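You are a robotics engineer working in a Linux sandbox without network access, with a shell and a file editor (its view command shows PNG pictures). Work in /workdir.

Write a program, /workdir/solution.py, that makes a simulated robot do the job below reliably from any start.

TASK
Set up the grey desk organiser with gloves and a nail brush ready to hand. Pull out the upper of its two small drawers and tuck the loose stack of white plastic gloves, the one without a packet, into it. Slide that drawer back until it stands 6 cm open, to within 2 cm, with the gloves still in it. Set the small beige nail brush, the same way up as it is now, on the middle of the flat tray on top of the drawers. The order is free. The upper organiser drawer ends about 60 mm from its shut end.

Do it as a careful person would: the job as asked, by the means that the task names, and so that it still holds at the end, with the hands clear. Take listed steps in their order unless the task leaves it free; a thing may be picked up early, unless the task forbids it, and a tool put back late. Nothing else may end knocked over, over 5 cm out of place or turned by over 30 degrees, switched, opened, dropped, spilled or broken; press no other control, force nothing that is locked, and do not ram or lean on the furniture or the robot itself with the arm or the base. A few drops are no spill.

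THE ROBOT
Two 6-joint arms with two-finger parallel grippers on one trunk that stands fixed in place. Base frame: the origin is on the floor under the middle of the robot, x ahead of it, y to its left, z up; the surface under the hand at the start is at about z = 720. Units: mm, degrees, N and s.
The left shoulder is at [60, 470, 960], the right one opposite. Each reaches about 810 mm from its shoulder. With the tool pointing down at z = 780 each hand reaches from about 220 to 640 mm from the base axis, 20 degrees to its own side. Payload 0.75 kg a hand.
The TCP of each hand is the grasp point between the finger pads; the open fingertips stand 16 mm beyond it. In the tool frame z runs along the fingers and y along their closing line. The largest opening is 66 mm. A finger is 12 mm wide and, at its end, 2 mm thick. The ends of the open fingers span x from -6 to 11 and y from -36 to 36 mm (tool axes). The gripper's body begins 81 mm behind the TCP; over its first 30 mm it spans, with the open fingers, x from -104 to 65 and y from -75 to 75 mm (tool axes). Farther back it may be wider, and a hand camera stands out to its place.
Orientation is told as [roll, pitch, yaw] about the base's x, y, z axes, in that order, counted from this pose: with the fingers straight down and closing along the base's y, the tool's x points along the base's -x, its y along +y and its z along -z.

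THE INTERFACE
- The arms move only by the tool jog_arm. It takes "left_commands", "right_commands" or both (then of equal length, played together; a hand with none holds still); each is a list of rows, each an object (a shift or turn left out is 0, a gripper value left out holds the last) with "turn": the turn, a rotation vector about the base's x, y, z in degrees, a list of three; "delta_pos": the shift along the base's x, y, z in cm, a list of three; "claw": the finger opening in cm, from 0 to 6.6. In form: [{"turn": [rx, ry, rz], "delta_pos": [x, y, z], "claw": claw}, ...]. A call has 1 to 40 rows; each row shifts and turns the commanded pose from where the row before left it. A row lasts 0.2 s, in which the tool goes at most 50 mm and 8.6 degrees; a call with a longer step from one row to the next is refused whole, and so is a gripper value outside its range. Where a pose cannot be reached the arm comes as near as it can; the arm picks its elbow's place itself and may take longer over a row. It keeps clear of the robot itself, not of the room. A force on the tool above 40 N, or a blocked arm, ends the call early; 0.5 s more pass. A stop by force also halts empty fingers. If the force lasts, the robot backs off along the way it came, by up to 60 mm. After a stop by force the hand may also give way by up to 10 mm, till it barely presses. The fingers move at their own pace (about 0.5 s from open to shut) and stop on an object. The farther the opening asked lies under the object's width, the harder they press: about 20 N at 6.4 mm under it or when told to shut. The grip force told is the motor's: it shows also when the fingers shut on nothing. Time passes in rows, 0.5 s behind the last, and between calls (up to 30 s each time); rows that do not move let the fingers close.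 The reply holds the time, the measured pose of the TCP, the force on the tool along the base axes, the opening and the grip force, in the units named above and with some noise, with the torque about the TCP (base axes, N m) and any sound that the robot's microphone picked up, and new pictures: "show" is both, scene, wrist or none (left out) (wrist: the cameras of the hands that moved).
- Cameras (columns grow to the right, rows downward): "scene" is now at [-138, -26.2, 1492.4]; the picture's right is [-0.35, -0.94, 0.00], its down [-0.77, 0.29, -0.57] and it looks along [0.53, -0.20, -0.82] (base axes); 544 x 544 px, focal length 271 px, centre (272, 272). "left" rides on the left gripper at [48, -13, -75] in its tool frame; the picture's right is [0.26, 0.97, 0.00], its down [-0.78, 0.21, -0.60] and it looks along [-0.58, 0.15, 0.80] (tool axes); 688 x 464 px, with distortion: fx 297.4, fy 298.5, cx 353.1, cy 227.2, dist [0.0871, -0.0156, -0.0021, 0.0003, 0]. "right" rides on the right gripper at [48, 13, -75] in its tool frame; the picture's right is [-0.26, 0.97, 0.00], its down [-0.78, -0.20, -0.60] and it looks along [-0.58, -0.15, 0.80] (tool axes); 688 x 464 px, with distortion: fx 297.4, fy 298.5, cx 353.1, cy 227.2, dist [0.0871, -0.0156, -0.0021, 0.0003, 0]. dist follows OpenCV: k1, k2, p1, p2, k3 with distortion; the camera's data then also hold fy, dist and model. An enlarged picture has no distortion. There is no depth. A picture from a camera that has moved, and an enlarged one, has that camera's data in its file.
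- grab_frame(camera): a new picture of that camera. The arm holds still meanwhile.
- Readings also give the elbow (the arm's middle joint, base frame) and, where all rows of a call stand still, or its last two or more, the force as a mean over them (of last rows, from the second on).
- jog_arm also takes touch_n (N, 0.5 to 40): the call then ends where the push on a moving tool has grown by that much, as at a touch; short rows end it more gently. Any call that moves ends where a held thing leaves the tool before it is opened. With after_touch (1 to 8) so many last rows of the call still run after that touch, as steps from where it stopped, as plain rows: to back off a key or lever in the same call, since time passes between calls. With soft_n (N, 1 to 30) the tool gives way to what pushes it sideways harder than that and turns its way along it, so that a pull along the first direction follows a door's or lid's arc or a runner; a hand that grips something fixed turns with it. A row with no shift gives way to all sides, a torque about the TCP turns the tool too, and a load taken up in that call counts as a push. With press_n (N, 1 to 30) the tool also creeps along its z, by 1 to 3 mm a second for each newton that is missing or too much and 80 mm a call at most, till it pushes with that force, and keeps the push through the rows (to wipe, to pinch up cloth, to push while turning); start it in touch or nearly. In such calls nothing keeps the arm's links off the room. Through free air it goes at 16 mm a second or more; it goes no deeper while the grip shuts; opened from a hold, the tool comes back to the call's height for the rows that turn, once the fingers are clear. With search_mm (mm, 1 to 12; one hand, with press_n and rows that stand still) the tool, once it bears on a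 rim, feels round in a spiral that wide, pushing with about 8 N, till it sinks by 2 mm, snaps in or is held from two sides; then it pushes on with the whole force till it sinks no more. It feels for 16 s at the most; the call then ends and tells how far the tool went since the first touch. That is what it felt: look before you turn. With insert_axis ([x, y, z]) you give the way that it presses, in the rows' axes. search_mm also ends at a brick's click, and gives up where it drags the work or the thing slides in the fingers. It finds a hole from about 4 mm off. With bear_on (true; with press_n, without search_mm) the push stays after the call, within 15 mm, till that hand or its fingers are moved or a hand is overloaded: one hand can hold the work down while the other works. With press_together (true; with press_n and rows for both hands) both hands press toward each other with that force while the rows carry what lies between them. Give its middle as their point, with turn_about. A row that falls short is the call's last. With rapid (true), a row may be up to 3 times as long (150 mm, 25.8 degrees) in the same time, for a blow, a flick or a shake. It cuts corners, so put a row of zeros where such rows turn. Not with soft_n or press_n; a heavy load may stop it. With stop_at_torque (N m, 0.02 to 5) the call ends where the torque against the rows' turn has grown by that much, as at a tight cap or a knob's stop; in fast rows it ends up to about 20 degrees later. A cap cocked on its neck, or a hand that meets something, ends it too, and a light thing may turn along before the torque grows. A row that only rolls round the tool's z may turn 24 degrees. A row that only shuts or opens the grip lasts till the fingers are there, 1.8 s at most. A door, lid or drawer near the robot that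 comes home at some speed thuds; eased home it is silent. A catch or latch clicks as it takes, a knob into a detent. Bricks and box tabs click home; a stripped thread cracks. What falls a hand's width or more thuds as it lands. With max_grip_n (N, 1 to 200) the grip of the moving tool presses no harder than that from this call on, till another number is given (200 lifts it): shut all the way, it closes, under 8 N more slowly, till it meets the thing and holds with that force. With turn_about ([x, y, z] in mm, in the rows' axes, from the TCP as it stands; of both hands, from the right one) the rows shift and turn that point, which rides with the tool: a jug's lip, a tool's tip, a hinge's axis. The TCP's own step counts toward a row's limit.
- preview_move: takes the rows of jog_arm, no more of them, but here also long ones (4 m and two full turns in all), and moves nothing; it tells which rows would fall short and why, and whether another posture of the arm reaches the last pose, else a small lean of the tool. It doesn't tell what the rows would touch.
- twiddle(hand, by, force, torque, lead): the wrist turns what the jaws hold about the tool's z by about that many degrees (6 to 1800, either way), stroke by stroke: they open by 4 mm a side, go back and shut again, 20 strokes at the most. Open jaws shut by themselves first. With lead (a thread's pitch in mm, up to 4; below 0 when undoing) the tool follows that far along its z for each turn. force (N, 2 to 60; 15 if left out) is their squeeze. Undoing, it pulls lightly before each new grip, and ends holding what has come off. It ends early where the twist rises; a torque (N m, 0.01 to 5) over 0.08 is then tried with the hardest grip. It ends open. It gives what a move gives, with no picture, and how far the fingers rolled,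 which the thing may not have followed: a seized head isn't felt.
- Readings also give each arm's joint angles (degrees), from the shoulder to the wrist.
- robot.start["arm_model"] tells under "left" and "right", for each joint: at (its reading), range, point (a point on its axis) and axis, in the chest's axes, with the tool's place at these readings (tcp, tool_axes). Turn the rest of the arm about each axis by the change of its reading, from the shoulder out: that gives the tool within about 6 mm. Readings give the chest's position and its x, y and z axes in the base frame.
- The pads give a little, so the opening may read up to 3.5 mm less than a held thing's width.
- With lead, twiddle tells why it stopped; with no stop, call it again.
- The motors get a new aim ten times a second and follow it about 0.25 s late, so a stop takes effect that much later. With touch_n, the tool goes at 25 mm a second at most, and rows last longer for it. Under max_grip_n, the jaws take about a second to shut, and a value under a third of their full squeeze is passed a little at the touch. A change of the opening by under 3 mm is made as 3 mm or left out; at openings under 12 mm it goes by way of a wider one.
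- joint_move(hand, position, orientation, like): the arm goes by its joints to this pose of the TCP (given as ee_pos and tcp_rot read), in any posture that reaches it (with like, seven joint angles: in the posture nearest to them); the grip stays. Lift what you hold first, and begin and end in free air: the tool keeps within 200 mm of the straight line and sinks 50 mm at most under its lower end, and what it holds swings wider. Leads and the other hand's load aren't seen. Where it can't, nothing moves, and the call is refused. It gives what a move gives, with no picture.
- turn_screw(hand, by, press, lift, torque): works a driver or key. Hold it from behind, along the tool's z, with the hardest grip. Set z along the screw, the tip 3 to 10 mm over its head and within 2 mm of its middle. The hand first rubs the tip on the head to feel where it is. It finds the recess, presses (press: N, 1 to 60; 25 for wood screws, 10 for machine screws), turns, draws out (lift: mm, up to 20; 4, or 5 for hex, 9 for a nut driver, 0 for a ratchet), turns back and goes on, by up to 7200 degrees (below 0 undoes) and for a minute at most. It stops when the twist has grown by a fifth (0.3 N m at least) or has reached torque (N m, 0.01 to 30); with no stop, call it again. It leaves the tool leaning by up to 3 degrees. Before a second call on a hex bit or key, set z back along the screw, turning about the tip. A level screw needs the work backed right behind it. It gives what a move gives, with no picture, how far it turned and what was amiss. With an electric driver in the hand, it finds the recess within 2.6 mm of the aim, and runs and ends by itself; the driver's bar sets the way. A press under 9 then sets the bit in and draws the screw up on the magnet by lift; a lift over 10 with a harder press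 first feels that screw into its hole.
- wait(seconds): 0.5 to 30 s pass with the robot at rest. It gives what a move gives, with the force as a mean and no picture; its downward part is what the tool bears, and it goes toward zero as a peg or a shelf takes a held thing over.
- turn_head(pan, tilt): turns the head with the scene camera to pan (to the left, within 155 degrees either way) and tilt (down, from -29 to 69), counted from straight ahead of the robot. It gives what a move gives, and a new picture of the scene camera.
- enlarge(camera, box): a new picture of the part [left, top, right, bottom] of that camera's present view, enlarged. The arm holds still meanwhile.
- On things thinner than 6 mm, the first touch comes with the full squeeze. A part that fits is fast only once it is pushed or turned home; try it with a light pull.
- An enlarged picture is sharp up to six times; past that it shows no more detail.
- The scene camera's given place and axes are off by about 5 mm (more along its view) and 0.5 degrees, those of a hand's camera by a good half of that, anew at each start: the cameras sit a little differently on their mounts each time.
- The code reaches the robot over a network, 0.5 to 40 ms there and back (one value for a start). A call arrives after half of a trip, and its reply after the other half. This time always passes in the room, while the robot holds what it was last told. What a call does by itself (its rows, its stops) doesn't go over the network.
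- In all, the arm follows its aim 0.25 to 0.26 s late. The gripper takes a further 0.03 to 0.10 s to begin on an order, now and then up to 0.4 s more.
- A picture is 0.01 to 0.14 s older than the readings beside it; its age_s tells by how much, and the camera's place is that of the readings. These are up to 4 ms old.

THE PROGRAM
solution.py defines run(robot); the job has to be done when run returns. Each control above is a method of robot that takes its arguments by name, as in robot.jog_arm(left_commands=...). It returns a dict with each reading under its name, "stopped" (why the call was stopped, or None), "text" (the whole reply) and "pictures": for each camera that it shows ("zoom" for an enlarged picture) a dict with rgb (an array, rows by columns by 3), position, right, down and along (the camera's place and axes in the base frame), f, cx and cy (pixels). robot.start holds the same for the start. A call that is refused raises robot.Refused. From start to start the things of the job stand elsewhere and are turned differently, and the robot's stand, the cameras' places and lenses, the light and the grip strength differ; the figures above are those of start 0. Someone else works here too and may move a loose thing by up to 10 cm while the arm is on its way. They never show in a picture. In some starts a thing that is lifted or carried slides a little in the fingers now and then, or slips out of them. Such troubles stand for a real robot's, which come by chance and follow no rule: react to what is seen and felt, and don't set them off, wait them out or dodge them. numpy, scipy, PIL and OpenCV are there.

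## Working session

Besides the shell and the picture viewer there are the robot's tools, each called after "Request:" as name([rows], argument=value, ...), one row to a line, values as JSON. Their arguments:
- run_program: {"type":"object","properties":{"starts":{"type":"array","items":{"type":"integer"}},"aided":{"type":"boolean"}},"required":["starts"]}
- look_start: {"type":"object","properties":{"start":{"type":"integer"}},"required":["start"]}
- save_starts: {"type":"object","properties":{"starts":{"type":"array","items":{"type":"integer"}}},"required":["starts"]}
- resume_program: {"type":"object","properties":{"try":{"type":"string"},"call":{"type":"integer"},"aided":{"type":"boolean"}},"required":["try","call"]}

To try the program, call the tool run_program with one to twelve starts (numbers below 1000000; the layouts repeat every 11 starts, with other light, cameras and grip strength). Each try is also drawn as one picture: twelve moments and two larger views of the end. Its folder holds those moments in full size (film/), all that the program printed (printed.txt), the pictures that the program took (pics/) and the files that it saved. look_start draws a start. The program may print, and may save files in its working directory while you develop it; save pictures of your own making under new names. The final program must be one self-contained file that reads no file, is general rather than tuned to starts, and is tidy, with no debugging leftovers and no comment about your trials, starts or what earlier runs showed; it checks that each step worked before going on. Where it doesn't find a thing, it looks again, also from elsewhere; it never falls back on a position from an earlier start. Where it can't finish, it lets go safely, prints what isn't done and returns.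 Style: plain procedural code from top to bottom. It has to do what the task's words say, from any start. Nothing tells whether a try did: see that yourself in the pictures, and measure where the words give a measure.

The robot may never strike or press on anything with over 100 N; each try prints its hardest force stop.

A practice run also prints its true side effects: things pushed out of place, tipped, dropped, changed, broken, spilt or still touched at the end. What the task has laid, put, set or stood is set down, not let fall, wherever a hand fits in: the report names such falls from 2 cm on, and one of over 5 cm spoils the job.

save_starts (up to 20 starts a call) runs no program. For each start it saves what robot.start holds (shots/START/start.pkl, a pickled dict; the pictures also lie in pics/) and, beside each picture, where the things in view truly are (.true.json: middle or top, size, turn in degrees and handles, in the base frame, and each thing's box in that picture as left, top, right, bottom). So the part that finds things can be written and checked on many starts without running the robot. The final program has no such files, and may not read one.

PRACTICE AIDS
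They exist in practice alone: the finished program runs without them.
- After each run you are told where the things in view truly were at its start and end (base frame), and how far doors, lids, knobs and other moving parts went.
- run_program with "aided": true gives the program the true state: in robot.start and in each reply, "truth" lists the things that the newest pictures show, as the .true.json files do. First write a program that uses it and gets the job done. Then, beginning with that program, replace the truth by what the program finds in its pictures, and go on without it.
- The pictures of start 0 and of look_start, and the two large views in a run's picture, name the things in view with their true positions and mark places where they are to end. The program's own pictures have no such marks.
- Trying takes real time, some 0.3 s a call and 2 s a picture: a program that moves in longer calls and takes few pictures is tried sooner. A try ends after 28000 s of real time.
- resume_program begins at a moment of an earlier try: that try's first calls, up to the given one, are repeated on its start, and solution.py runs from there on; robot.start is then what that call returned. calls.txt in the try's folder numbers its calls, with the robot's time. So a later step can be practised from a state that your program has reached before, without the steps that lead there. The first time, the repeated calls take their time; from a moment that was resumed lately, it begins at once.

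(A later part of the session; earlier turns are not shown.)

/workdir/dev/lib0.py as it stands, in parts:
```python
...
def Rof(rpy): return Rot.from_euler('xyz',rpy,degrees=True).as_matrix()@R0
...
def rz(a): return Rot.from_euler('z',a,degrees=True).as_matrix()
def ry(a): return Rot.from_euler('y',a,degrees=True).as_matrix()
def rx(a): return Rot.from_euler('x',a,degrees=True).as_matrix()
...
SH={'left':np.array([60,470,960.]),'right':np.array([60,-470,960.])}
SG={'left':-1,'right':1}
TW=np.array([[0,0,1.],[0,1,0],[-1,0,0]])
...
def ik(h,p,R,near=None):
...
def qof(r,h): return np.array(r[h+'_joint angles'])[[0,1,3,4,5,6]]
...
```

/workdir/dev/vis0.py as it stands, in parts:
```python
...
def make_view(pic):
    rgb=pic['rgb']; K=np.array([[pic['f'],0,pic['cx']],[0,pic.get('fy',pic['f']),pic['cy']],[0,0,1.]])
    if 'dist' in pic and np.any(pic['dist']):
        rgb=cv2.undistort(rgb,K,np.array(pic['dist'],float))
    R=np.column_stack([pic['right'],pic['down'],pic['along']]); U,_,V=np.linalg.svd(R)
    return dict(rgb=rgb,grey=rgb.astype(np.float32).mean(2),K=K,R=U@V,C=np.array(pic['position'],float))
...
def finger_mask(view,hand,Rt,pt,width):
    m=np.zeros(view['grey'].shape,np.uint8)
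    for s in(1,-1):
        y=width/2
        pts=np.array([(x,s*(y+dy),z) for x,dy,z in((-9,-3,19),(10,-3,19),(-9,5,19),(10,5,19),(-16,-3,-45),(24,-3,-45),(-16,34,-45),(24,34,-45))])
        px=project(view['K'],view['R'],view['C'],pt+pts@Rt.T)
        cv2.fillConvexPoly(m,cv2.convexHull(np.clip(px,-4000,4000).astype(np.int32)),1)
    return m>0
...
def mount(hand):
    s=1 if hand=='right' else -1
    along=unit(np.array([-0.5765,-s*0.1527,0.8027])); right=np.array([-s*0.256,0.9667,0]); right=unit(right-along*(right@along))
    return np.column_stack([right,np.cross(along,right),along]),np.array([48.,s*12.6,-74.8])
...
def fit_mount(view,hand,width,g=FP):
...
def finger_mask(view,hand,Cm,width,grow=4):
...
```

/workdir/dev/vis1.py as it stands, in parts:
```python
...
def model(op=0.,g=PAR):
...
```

```bash
cd /workdir; cat > dev/fit3.py <<'E'
import sys,time; sys.path.insert(0,'/workdir/dev')
from lib0 import *; from vis1 import *
from scipy.optimize import least_squares
np.set_printoptions(suppress=True,linewidth=200)
out=[]
for s in (3,9,10,14):
    O,A,shots=pickle.load(open(f'runs/010_start{s}/shots.pkl','rb'))
    for hh in('left','right'):
        S=[(r,make_view(p)) for h,r,p in shots if h==hh]
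        Cs=np.array([fit_mount(v,hh,66)[0] for r,v in S]); Cm=np.median(Cs,0); Rm,C0=mount(hh)
        print(s,hh,len(S),(Cm-C0).round(1),np.median(np.abs(Cs-Cm),0).round(2))
        for r,v in S:
            m=finger_mask(v,hh,Cm,66); R,C,i=fit(v,A.T@v['R'],A.T@(v['C']-O),model(),m,7,20)
            if i['n']<30: continue
            Rt=A@R@Rm.T; pt=A@C+O-Rt@Cm
            out.append(dict(s=s,h=hh,q=qof(r,hh),p=np.array(r[hh+'_ee_pos']),Rr=Rof(r[hh+'_tcp_rot']),pt=pt,Rt=Rt,C=A@C+O,Cm=Cm,score=i['s'],n=i['n'],cov=i.get('cov'),A=A))
pickle.dump(out,open('dev/armdata.pkl','wb'))
print(np.sort([round(o['score'],2) for o in out]))
E
python3 dev/fit3.py
cat > dev/fit4.py <<'E'
import sys,time; sys.path.insert(0,'/workdir/dev')
from lib0 import *; from vis1 import *
from scipy.optimize import least_squares
np.set_printoptions(suppress=True,linewidth=200,precision=2)
D=[d for d in pickle.load(open('dev/armdata.pkl','rb')) if d['score']>.6]
def frames(h,q):
    s=SG[h]; A=rz(s*q[0]); E=SH[h]+A@ry(q[1])@[60,0,300]; F=A@ry(q[1]+q[2]-90); W=E+300*F[:,0]; G=F@rx(s*q[3]); R=G@ry(q[4])@TW@rz(s*q[5]); p=W+199.7*R[:,2]
    ax=np.array([[0,0,s],A[:,1],A[:,1],s*F[:,0],G[:,1],s*R[:,2]]); pt=np.array([SH[h],SH[h],E,W,W,W])
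    return ax,pt,p,R,E,W
for d in D:
    h=d['h']; d['qr']=ik(h,d['p'],d['Rr'],d['q']); d['qt']=ik(h,d['pt'],d['Rt'],d['q'])
    ax,pt,p,R,E,W=frames(h,d['qr']); g=np.array([0,0,-1.])
    masses=[((SH[h]+E)/2,.8,2),((E+W)/2,.7,3),(W+100*R[:,2],.8,6)]
    d['tau']=np.array([sum(m*np.cross(c-pt[j],g)@ax[j] for c,m,k in masses if j<k)/100 for j in range(6)])
for s in(3,9):
  for h in('left','right'):
    for d in D:
        if d['h']==h and d['s']==s and d['qt'] is not None: print(s,h[0],d['qr'].round(0),(d['qt']-d['qr']).round(1),d['tau'][1:5].round(1),round(d['score'],2))
E
python3 dev/fit4.py
```

```text
3 left 14 [-1.8 -0.8 -0.4] [0.21 0.21 0.6 ]
3 right 14 [ 3.2  0.3 -4.3] [0.06 0.05 0.16]
9 left 14 [-0.5  2.9 -0.7] [0.11 0.15 0.4 ]
9 right 14 [ 4.  -0.7 -3.4] [0.11 0.11 0.29]
10 left 14 [ 1.   0.5 -2.2] [0.06 0.03 0.14]
10 right 14 [ 3.8  0.1 -2.4] [0.37 0.29 0.88]
14 left 14 [-5.2  3.3  3.8] [0.05 0.06 0.11]
14 right 14 [ 0.4 -3.8 -0.6] [1.72 1.35 2.8 ]
[0.64 0.72 0.72 0.73 0.73 0.73 0.73 0.73 0.73 0.73 0.74 0.74 0.74 0.74 0.74 0.75 0.75 0.75 0.75 0.76 0.76 0.76 0.76 0.76 0.76 0.76 0.77 0.77 0.77 0.77 0.78 0.78 0.78 0.78 0.78 0.78 0.78 0.78 0.79
 0.79 0.79 0.79 0.79 0.79 0.79 0.79 0.79 0.8  0.8  0.8  0.8  0.8  0.8  0.8  0.8  0.81 0.81 0.81 0.81 0.81 0.81 0.81 0.82 0.82 0.82 0.82 0.82 0.82 0.83 0.83 0.83 0.83 0.84 0.84 0.84 0.84 0.84 0.85
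 0.85 0.85 0.85 0.85 0.85 0.85 0.86 0.86 0.86 0.86 0.86 0.87 0.87 0.88 0.89 0.9  0.9  0.91 0.91 0.92 0.92 0.92 0.93 0.93 0.94 0.94 0.95 0.95 0.95 0.95 0.95 0.96 0.97 0.97]
3 l [ 39.  28.  69.  20.  64. -68.] [-0.4  0.9 -1.4  0.7  1.7 -2. ] [ 7.4  3.7 -0.2  0.2] 0.83
3 l [  23.   28.   85.   48.   61. -116.] [-0.3  0.6 -1.5  0.1  1.9 -1.2] [ 7.   3.4 -0.5 -0. ] 0.81
3 l [  64.   28.   85.  -43.   32. -160.] [-1.5  0.6 -1.9  5.   1.8 -6.7] [7.4 3.7 0.3 0.3] 0.83
3 l [  80.   28.  102.  -87.   48. -106.] [-1.  -0.2 -0.3  1.4  0.3 -3.4] [ 6.7  3.   0.5 -0.4] 0.79
3 l [ 43.  25.  90.  39.  38. -23.] [-0.5  0.7 -1.4  0.3  1.8 -1.5] [ 6.9  3.5 -0.3  0.2] 0.73
3 l [ 55.  45.  54.  -6.  53. 119.] [-1.1  1.4 -2.8  1.8  2.9 -3.3] [8.6 3.8 0.1 0.4] 0.78
3 l [ 43.  18. 106.  77.  13.  90.] [-0.6  0.5 -1.1 -4.3  1.5  2.7] [ 6.4  3.5 -0.1  0.1] 0.85
3 l [ 69.  32.  70. 140. -67. 148.] [-1.1  0.8 -1.8  1.9  0.5 -3.9] [ 7.5  3.6  0.5 -0.1] 0.74
3 l [ 63.  35.  67. -12.  65.   1.] [-0.9  0.8 -1.7  1.5  1.8 -3. ] [7.8 3.6 0.2 0.2] 0.75
3 l [ 59.  33.  78. -15.  52.  41.] [-0.5  0.4 -0.9  0.7  1.4 -2.5] [7.5 3.5 0.2 0.2] 0.79
3 l [ 26.  23. 111.  95.  47.  43.] [-0.4  0.1 -0.9 -0.7  0.5 -0.7] [ 6.2  2.9 -0.4 -0.4] 0.8
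3 l [  68.   31.  103. -116.   42.  -85.] [-1.   0.  -0.6  1.  -0.1 -2.9] [ 7.   3.1  0.3 -0.6] 0.81
3 l [  69.   29.  108. -123.   38.  -66.] [-1.  -0.  -0.5  1.1 -0.2 -2.9] [ 6.8  3.   0.3 -0.6] 0.77
3 l [ 38.  33.  70.  40.  62. -13.] [-0.5  1.1 -2.1  0.4  2.  -1.3] [ 7.6  3.6 -0.4  0.1] 0.73
3 r [  17.    1.  124. -114.  -27.  -55.] [-0.7  0.   0.5  4.5  1.5  0.9] [ 4.6  3.3 -0.3 -0. ] 0.82
3 r [ 39.  33.  59.   6.  83. -28.] [-1.1  1.1 -2.2  2.   2.4  3.2] [ 7.6  3.5 -0.1  0.1] 0.84
3 r [  53.   23.   85.  -29.   52. -147.] [-1.7 -0.2  0.1  3.1  0.3  2.1] [6.8 3.6 0.3 0.2] 0.95
3 r [ 65.  23.  88. -23.  66.  37.] [-1.6 -0.3 -0.1  2.8  0.9  2.3] [6.6 3.3 0.3 0. ] 0.79
3 r [ 60.  25.  80. -19.  56. 134.] [-2.4  0.3 -1.6  4.7  1.9  0.7] [7.  3.6 0.2 0.3] 0.8
3 r [ 75.  16. 114. -68.  63. -84.] [-2.  -1.   0.6  2.1 -0.5  2.4] [ 5.4  2.8  0.5 -0.3] 0.89
3 r [ 41.  16.  89. -13.  65. -71.] [-1.1  0.5 -0.7  2.   1.1  3. ] [6.1 3.5 0.2 0.1] 0.85
3 r [ 68.  33.  95. 100. -65.  78.] [-1.7 -0.7  0.5  1.9  2.1  3. ] [6.9 2.9 0.6 0.4] 0.85
3 r [ 33.  10. 116.  28.  17. 145.] [-1.8  0.5 -0.3  6.   1.3 -0.9] [ 5.4  3.3 -0.1  0.4] 0.95
3 r [  23.    3.  111. -147.  -35.  -52.] [-1.5  0.5 -0.4  3.5  0.5  1.7] [ 5.   3.6 -0.2 -0.3] 0.94
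3 r [ 41.  26.  77. 164. -69. 130.] [-1.1  0.7 -1.1  2.1  0.2  2.8] [ 7.   3.5  0.2 -0.1] 0.87
3 r [  54.   27.   71.  -23.   63. -135.] [-0.9  0.9 -1.3  1.9  1.5  2.8] [7.3 3.7 0.3 0.2] 0.96
3 r [51. 25. 74.  5. 74. 20.] [-1.9  1.1 -2.3  3.   3.   2.5] [ 6.9  3.5 -0.1  0.1] 0.82
3 r [ 50.  25.  77.  -4.  72. -23.] [-1.4  1.  -2.   2.5  2.6  2.7] [6.9 3.5 0.  0.1] 0.78
9 l [ 51.  26.  73. -14.  64. -31.] [-1.1 -0.3 -0.8  3.8 -0.9  3.2] [7.2 3.7 0.2 0.2] 0.74
9 l [ 55.  17. 133.   1. -39.  85.] [ 0.1 -1.6  0.8  2.  -1.5  5.4] [5.2 2.5 0.  0.7] 0.73
9 l [ 43.  17. 102. -10.  26. -85.] [ 0.1 -1.3  1.5  1.7 -2.6  5.5] [6.2 3.5 0.1 0.4] 0.78
9 l [ 58.  20. 101. 100. -21.  73.] [-1.2 -1.3  0.5  6.1 -0.8  0.9] [6.6 3.6 0.2 0. ] 0.74
9 l [ 32.  18. 100.  54.  44.  25.] [-0.4 -1.   1.   2.1 -2.2  5. ] [ 6.2  3.4 -0.4  0. ] 0.76
9 l [ 46.  31.  63.  -3.  65. -62.] [ 0.  -1.6  2.4  2.  -3.4  5.5] [7.7 3.7 0.  0.3] 0.78
9 l [ 59.  26.  75. -20.  65.  -4.] [-0.3 -0.9  0.3  2.8 -1.8  4.6] [7.1 3.6 0.2 0.2] 0.73
9 l [ 31.  40.  63.  37.  76. -18.] [-0.1 -1.5  2.1  2.  -2.9  4.9] [ 7.9  3.4 -0.5 -0. ] 0.76
9 l [  45.   23.   88.   -6.   43. -154.] [-0.2 -1.7  2.4  2.4 -3.5  5. ] [6.9 3.6 0.1 0.3] 0.93
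9 l [ 50.   9. 116. -56.  19.   1.] [ 0.  -1.9  0.9  5.2 -1.6  1.7] [5.4 3.4 0.2 0.2] 0.64
9 l [ 61.  45.  55. 152. -67. -80.] [-0.1 -1.1  0.4  2.6 -3.6  4.6] [ 8.4  3.6  0.3 -0.1] 0.72
9 l [ 80.  37.  92. -81.  77. -10.] [ 0.4 -1.1  0.2  3.2 -2.   4.2] [ 7.1  2.7  0.6 -0.5] 0.72
9 l [51. 35. 72. 12. 52. 33.] [ 0.1 -1.5  2.   1.9 -3.2  5.3] [ 7.8  3.6 -0.1  0.3] 0.73
9 l [  40.   33.   71. -164.  -53.  -49.] [-0.3 -2.1  3.4  2.6 -0.8  4.3] [ 7.7  3.7 -0.2 -0.3] 0.92
9 r [36. 33. 75. 24. 62.  4.] [-0.4 -1.5  2.6  2.6 -3.6  1.9] [ 7.5  3.4 -0.3  0.1] 0.85
9 r [42. 28. 81. 27. 45. 65.] [-0.2 -0.8  1.   1.5 -2.5  3.1] [ 7.3  3.6 -0.2  0.3] 0.79
9 r [ 26.  22.  89.  40.  56. -28.] [-0.3 -1.2  1.9  2.7 -3.   1.9] [ 6.6  3.4 -0.4  0.1] 0.82
9 r [  48.   28.   90.  -13.   26. -109.] [ 0.1 -0.8  1.4  0.7 -2.3  3.9] [7.2 3.6 0.1 0.5] 0.93
9 r [  71.   37.   78.  -62.   61. -133.] [-0.1 -0.5  0.6  2.6 -1.3  2.6] [ 7.7  3.3  0.6 -0.1] 0.78
9 r [ 26.  12. 108.  36.  43. -57.] [ 0.  -1.4  1.6  2.  -2.9  2.9] [ 5.6  3.3 -0.3  0.1] 0.84
9 r [ 55.   7. 121. -47.  29.  24.] [ 0.2 -0.9  1.   1.6 -2.1  3.5] [4.9 3.1 0.2 0.1] 0.79
9 r [  38.   10.  103.   12.   33. -137.] [ 0.3 -1.   1.2  0.5 -2.3  4.2] [ 5.7  3.6 -0.1  0.4] 0.9
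9 r [ 71.  42.  71. -51.  83. -48.] [ 0.2 -1.   1.8  2.3 -2.1  3.6] [ 7.8  3.1  0.6 -0.2] 0.86
9 r [  42.   31.   81. -163.  -47.  -89.] [-0.4 -1.   1.4  2.1 -1.5  2.5] [ 7.4  3.5 -0.2 -0.3] 0.91
9 r [  73.   28.  114. -110.   49. -137.] [ 0.5 -0.3  0.7  2.7 -0.8  2.7] [ 6.3  2.6  0.3 -0.6] 0.77
9 r [ 56.  31.  71. -30.  76. -62.] [-0.  -0.8  1.3  2.2 -2.1  3.1] [ 7.3  3.4  0.4 -0. ] 0.85
9 r [  25.   12.  113. -135.  -26.  -16.] [-0.  -1.1  1.   0.6 -1.7  3.8] [ 5.6  3.3 -0.2 -0.2] 0.82
9 r [ 41.  25.  81.   5.  44. 126.] [-0.  -1.1  1.8  0.9 -2.9  3.5] [ 7.2  3.7 -0.   0.4] 0.92
```

```bash
cd /workdir; ls; ls dev runs; cat solution.py; cat dev/lib0.py
```

```text
dev
pics
runs
shots
solution.py
start0
dev:
__pycache__
armdata.pkl
fit1.py
fit2.py
fit3.py
fit4.py
lib0.py
mont.py
vis0.py
vis1.py

runs:
002_start1
003_start6
004_start0
005_start0
006_start0
007_start6
008_start0
008_start11
009_start0
010_start10
010_start14
010_start3
010_start9
import sys; sys.path.insert(0,'/workdir/dev')
from lib0 import *
from vis1 import mount,unit
import io,contextlib
def run(robot):
  with open('out.txt','w') as f, contextlib.redirect_stdout(f):
    b=B(robot); shots=[]; O,A=org_truth(robot.start); rng=np.random.default_rng(int(abs(O[1])))
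    def jm(h,p,R,q):
        try: b.r=robot.joint_move(hand=h,position=list(map(float,p)),orientation=list(rpyof(R)),like=list(np.insert(q,2,0)))
        except robot.Refused as e: print('refused',e); return False
        b.cmd[h]=(np.array(p,float),R); b.show(h,'jm'); return True
    def park(h): p=[300,-SG[h]*470,1060]; jm(h,p,tool(0,0),ik(h,p,tool(0,0)))
    park('left'); park('right')
    for h in('left','right'):
        Rm,Cm=mount(h); n=0
        for k in range(20000):
            p=O+A@[rng.uniform(-200,30),rng.uniform(-330,200),rng.uniform(185,280)]
            R=tool(rng.uniform(-180,180),rng.uniform(0,85),rng.uniform(-180,180))
            C=p+R@Cm; X=(O+A@[50,-60,60]-C)@(R@Rm)
            if X[2]<190 or X[2]>330 or abs(X[0]/X[2])>.25 or not -.45<X[1]/X[2]<-.05 or p[0]<270: continue
            Q=postures(h,p,R)
            if not Q: continue
            if jm(h,p,R,Q[rng.integers(len(Q))]):
                shots.append((h,b.r,b.grab(h))); n+=1
                if n==14: break
        park(h)
    pickle.dump((O,A,shots),open('shots.pkl','wb'))
import numpy as np, pickle
from scipy.spatial.transform import Rotation as Rot
R0=np.diag([-1.,1,-1])
def Rof(rpy): return Rot.from_euler('xyz',rpy,degrees=True).as_matrix()@R0
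def rpyof(R): return Rot.from_matrix(R@R0).as_euler('xyz',degrees=True)
def rz(a): return Rot.from_euler('z',a,degrees=True).as_matrix()
def ry(a): return Rot.from_euler('y',a,degrees=True).as_matrix()
def rx(a): return Rot.from_euler('x',a,degrees=True).as_matrix()
def tool(head,lean,roll=0): return rz(head)@ry(-lean)@R0@rz(roll)
class B:
    def __init__(s,robot):
        s.robot=robot; s.r=robot.start; s.log=[]
        s.cmd={h:s.pose(h) for h in('left','right')}
    def pose(s,h): return np.array(s.r[h+'_ee_pos']),Rof(s.r[h+'_tcp_rot'])
    def show(s,h,tag=''):
        r=s.r; p,R=s.pose(h); c,Rc=s.cmd[h]
        print(tag,r['time'],h,p,'err',np.round(p-c,1),np.round(Rot.from_matrix(R@Rc.T).as_rotvec(degrees=True),1),'F',r[h+'_wrist_force'],'w',r[h+'_gripper_width'],'q',r[h+'_joint angles'],r['stopped'] or '', r.get('sound',''))
    def go(s,h,p,R=None,claw=None,step=30,tag='',hold=0,**kw):
        p0,Ra=s.cmd[h]
        if R is None: R=Ra
        rv=Rot.from_matrix(R@Ra.T).as_rotvec(degrees=True); d=np.array(p,float)-p0
        n=int(min(40-hold,max(1,np.ceil(np.linalg.norm(d)/step),np.ceil(np.linalg.norm(rv)/6))))
        row={'delta_pos':list(d/n/10),'turn':list(rv/n)}
        if claw is not None: row['claw']=claw
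        s.r=s.robot.jog_arm(**{h+'_commands':[row]*n+[{}]*hold},**kw)
        s.cmd[h]=(np.array(p,float),R)
        s.show(h,tag)
        if s.r['stopped']: s.cmd[h]=s.pose(h)
        s.keep(s.r)
        return s.r
    def keep(s,r):
        s.log.append(r)
    def zoom(s,cam,box):
        r=s.robot.enlarge(camera=cam,box=[int(b) for b in box]); s.keep(r); return r['pictures']['zoom']
    def grab(s,cam):
        r=s.robot.grab_frame(camera=cam); s.keep(r); return r['pictures'][cam]
    def save(s): pickle.dump(s.log,open('log.pkl','wb'))
def proj(pic,P):
    P=np.atleast_2d(P)-pic['position']; z=P@pic['along']
    return np.c_[pic['cx']+pic['f']*(P@pic['right'])/z,pic['cy']+pic['f']*(P@pic['down'])/z]
SH={'left':np.array([60,470,960.]),'right':np.array([60,-470,960.])}
SG={'left':-1,'right':1}
TW=np.array([[0,0,1.],[0,1,0],[-1,0,0]])
def fk(h,q):
    s=SG[h]; A=rz(s*q[0]); E=SH[h]+A@ry(q[1])@[60,0,300]
    F=A@ry(q[1]+q[2]-90); W=E+300*F[:,0]
    R=F@rx(s*q[3])@ry(q[4])@TW@rz(s*q[5])
    return W+199.7*R[:,2],R
def ik(h,p,R,near=None):
    s=SG[h]; W=np.array(p)-199.7*R[:,2]-SH[h]
    a=np.degrees(np.arctan2(W[1],W[0])); r=np.hypot(W[0],W[1]); D=np.hypot(r,W[2]); L=np.hypot(60,300)
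    c=(D*D-L*L-300**2)/(2*L*300)
    if abs(c)>1: return None
    bend=np.degrees(np.arccos(c)); off=np.degrees(np.arctan2(60,300))
    q3=bend+off
    q2=np.degrees(np.arctan2(r,W[2])-np.arctan2(300*np.sin(np.radians(bend)),L+300*c))-off
    M=(rz(a)@ry(q2+q3-90)).T@R
    z=M[:,2]; sols=[]
    for sg in(1,-1):
        q5=sg*np.degrees(np.arccos(np.clip(z[0],-1,1))); q4=np.degrees(np.arctan2(sg*z[1],-sg*z[2]))
        N=(rx(q4)@ry(q5)@TW).T@M; q6=np.degrees(np.arctan2(N[1,0],N[0,0]))
        sols.append(np.array([s*a,q2,q3,s*q4,q5,s*q6]))
    if near is None: return sols[0]
    return min(sols,key=lambda q:np.abs(q-near).sum())
def qof(r,h): return np.array(r[h+'_joint angles'])[[0,1,3,4,5,6]]
def org_truth(r):
    T={t['name']:t for t in r['truth']}
    u=T['upper organiser drawer']; ax=-np.array(u['axis']); a=np.degrees(np.arctan2(ax[1],ax[0])); A=rz(a)
    c=np.array(T['top tray of the organiser']['top'])
    return np.r_[(c-A@[92,0,0])[:2],720.],A
def postures(h,p,R):
    q=ik(h,p,R)
    if q is None: return []
    q2=q+[0,0,0,180 if q[3]<0 else -180,-2*q[4],180 if q[5]<0 else -180]
    return [s for s in(q,q2) if abs(s[3])<165 and -98<s[4]<118 and abs(s[5])<168 and 50<s[2]<165 and -60<s[1]<62]
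```

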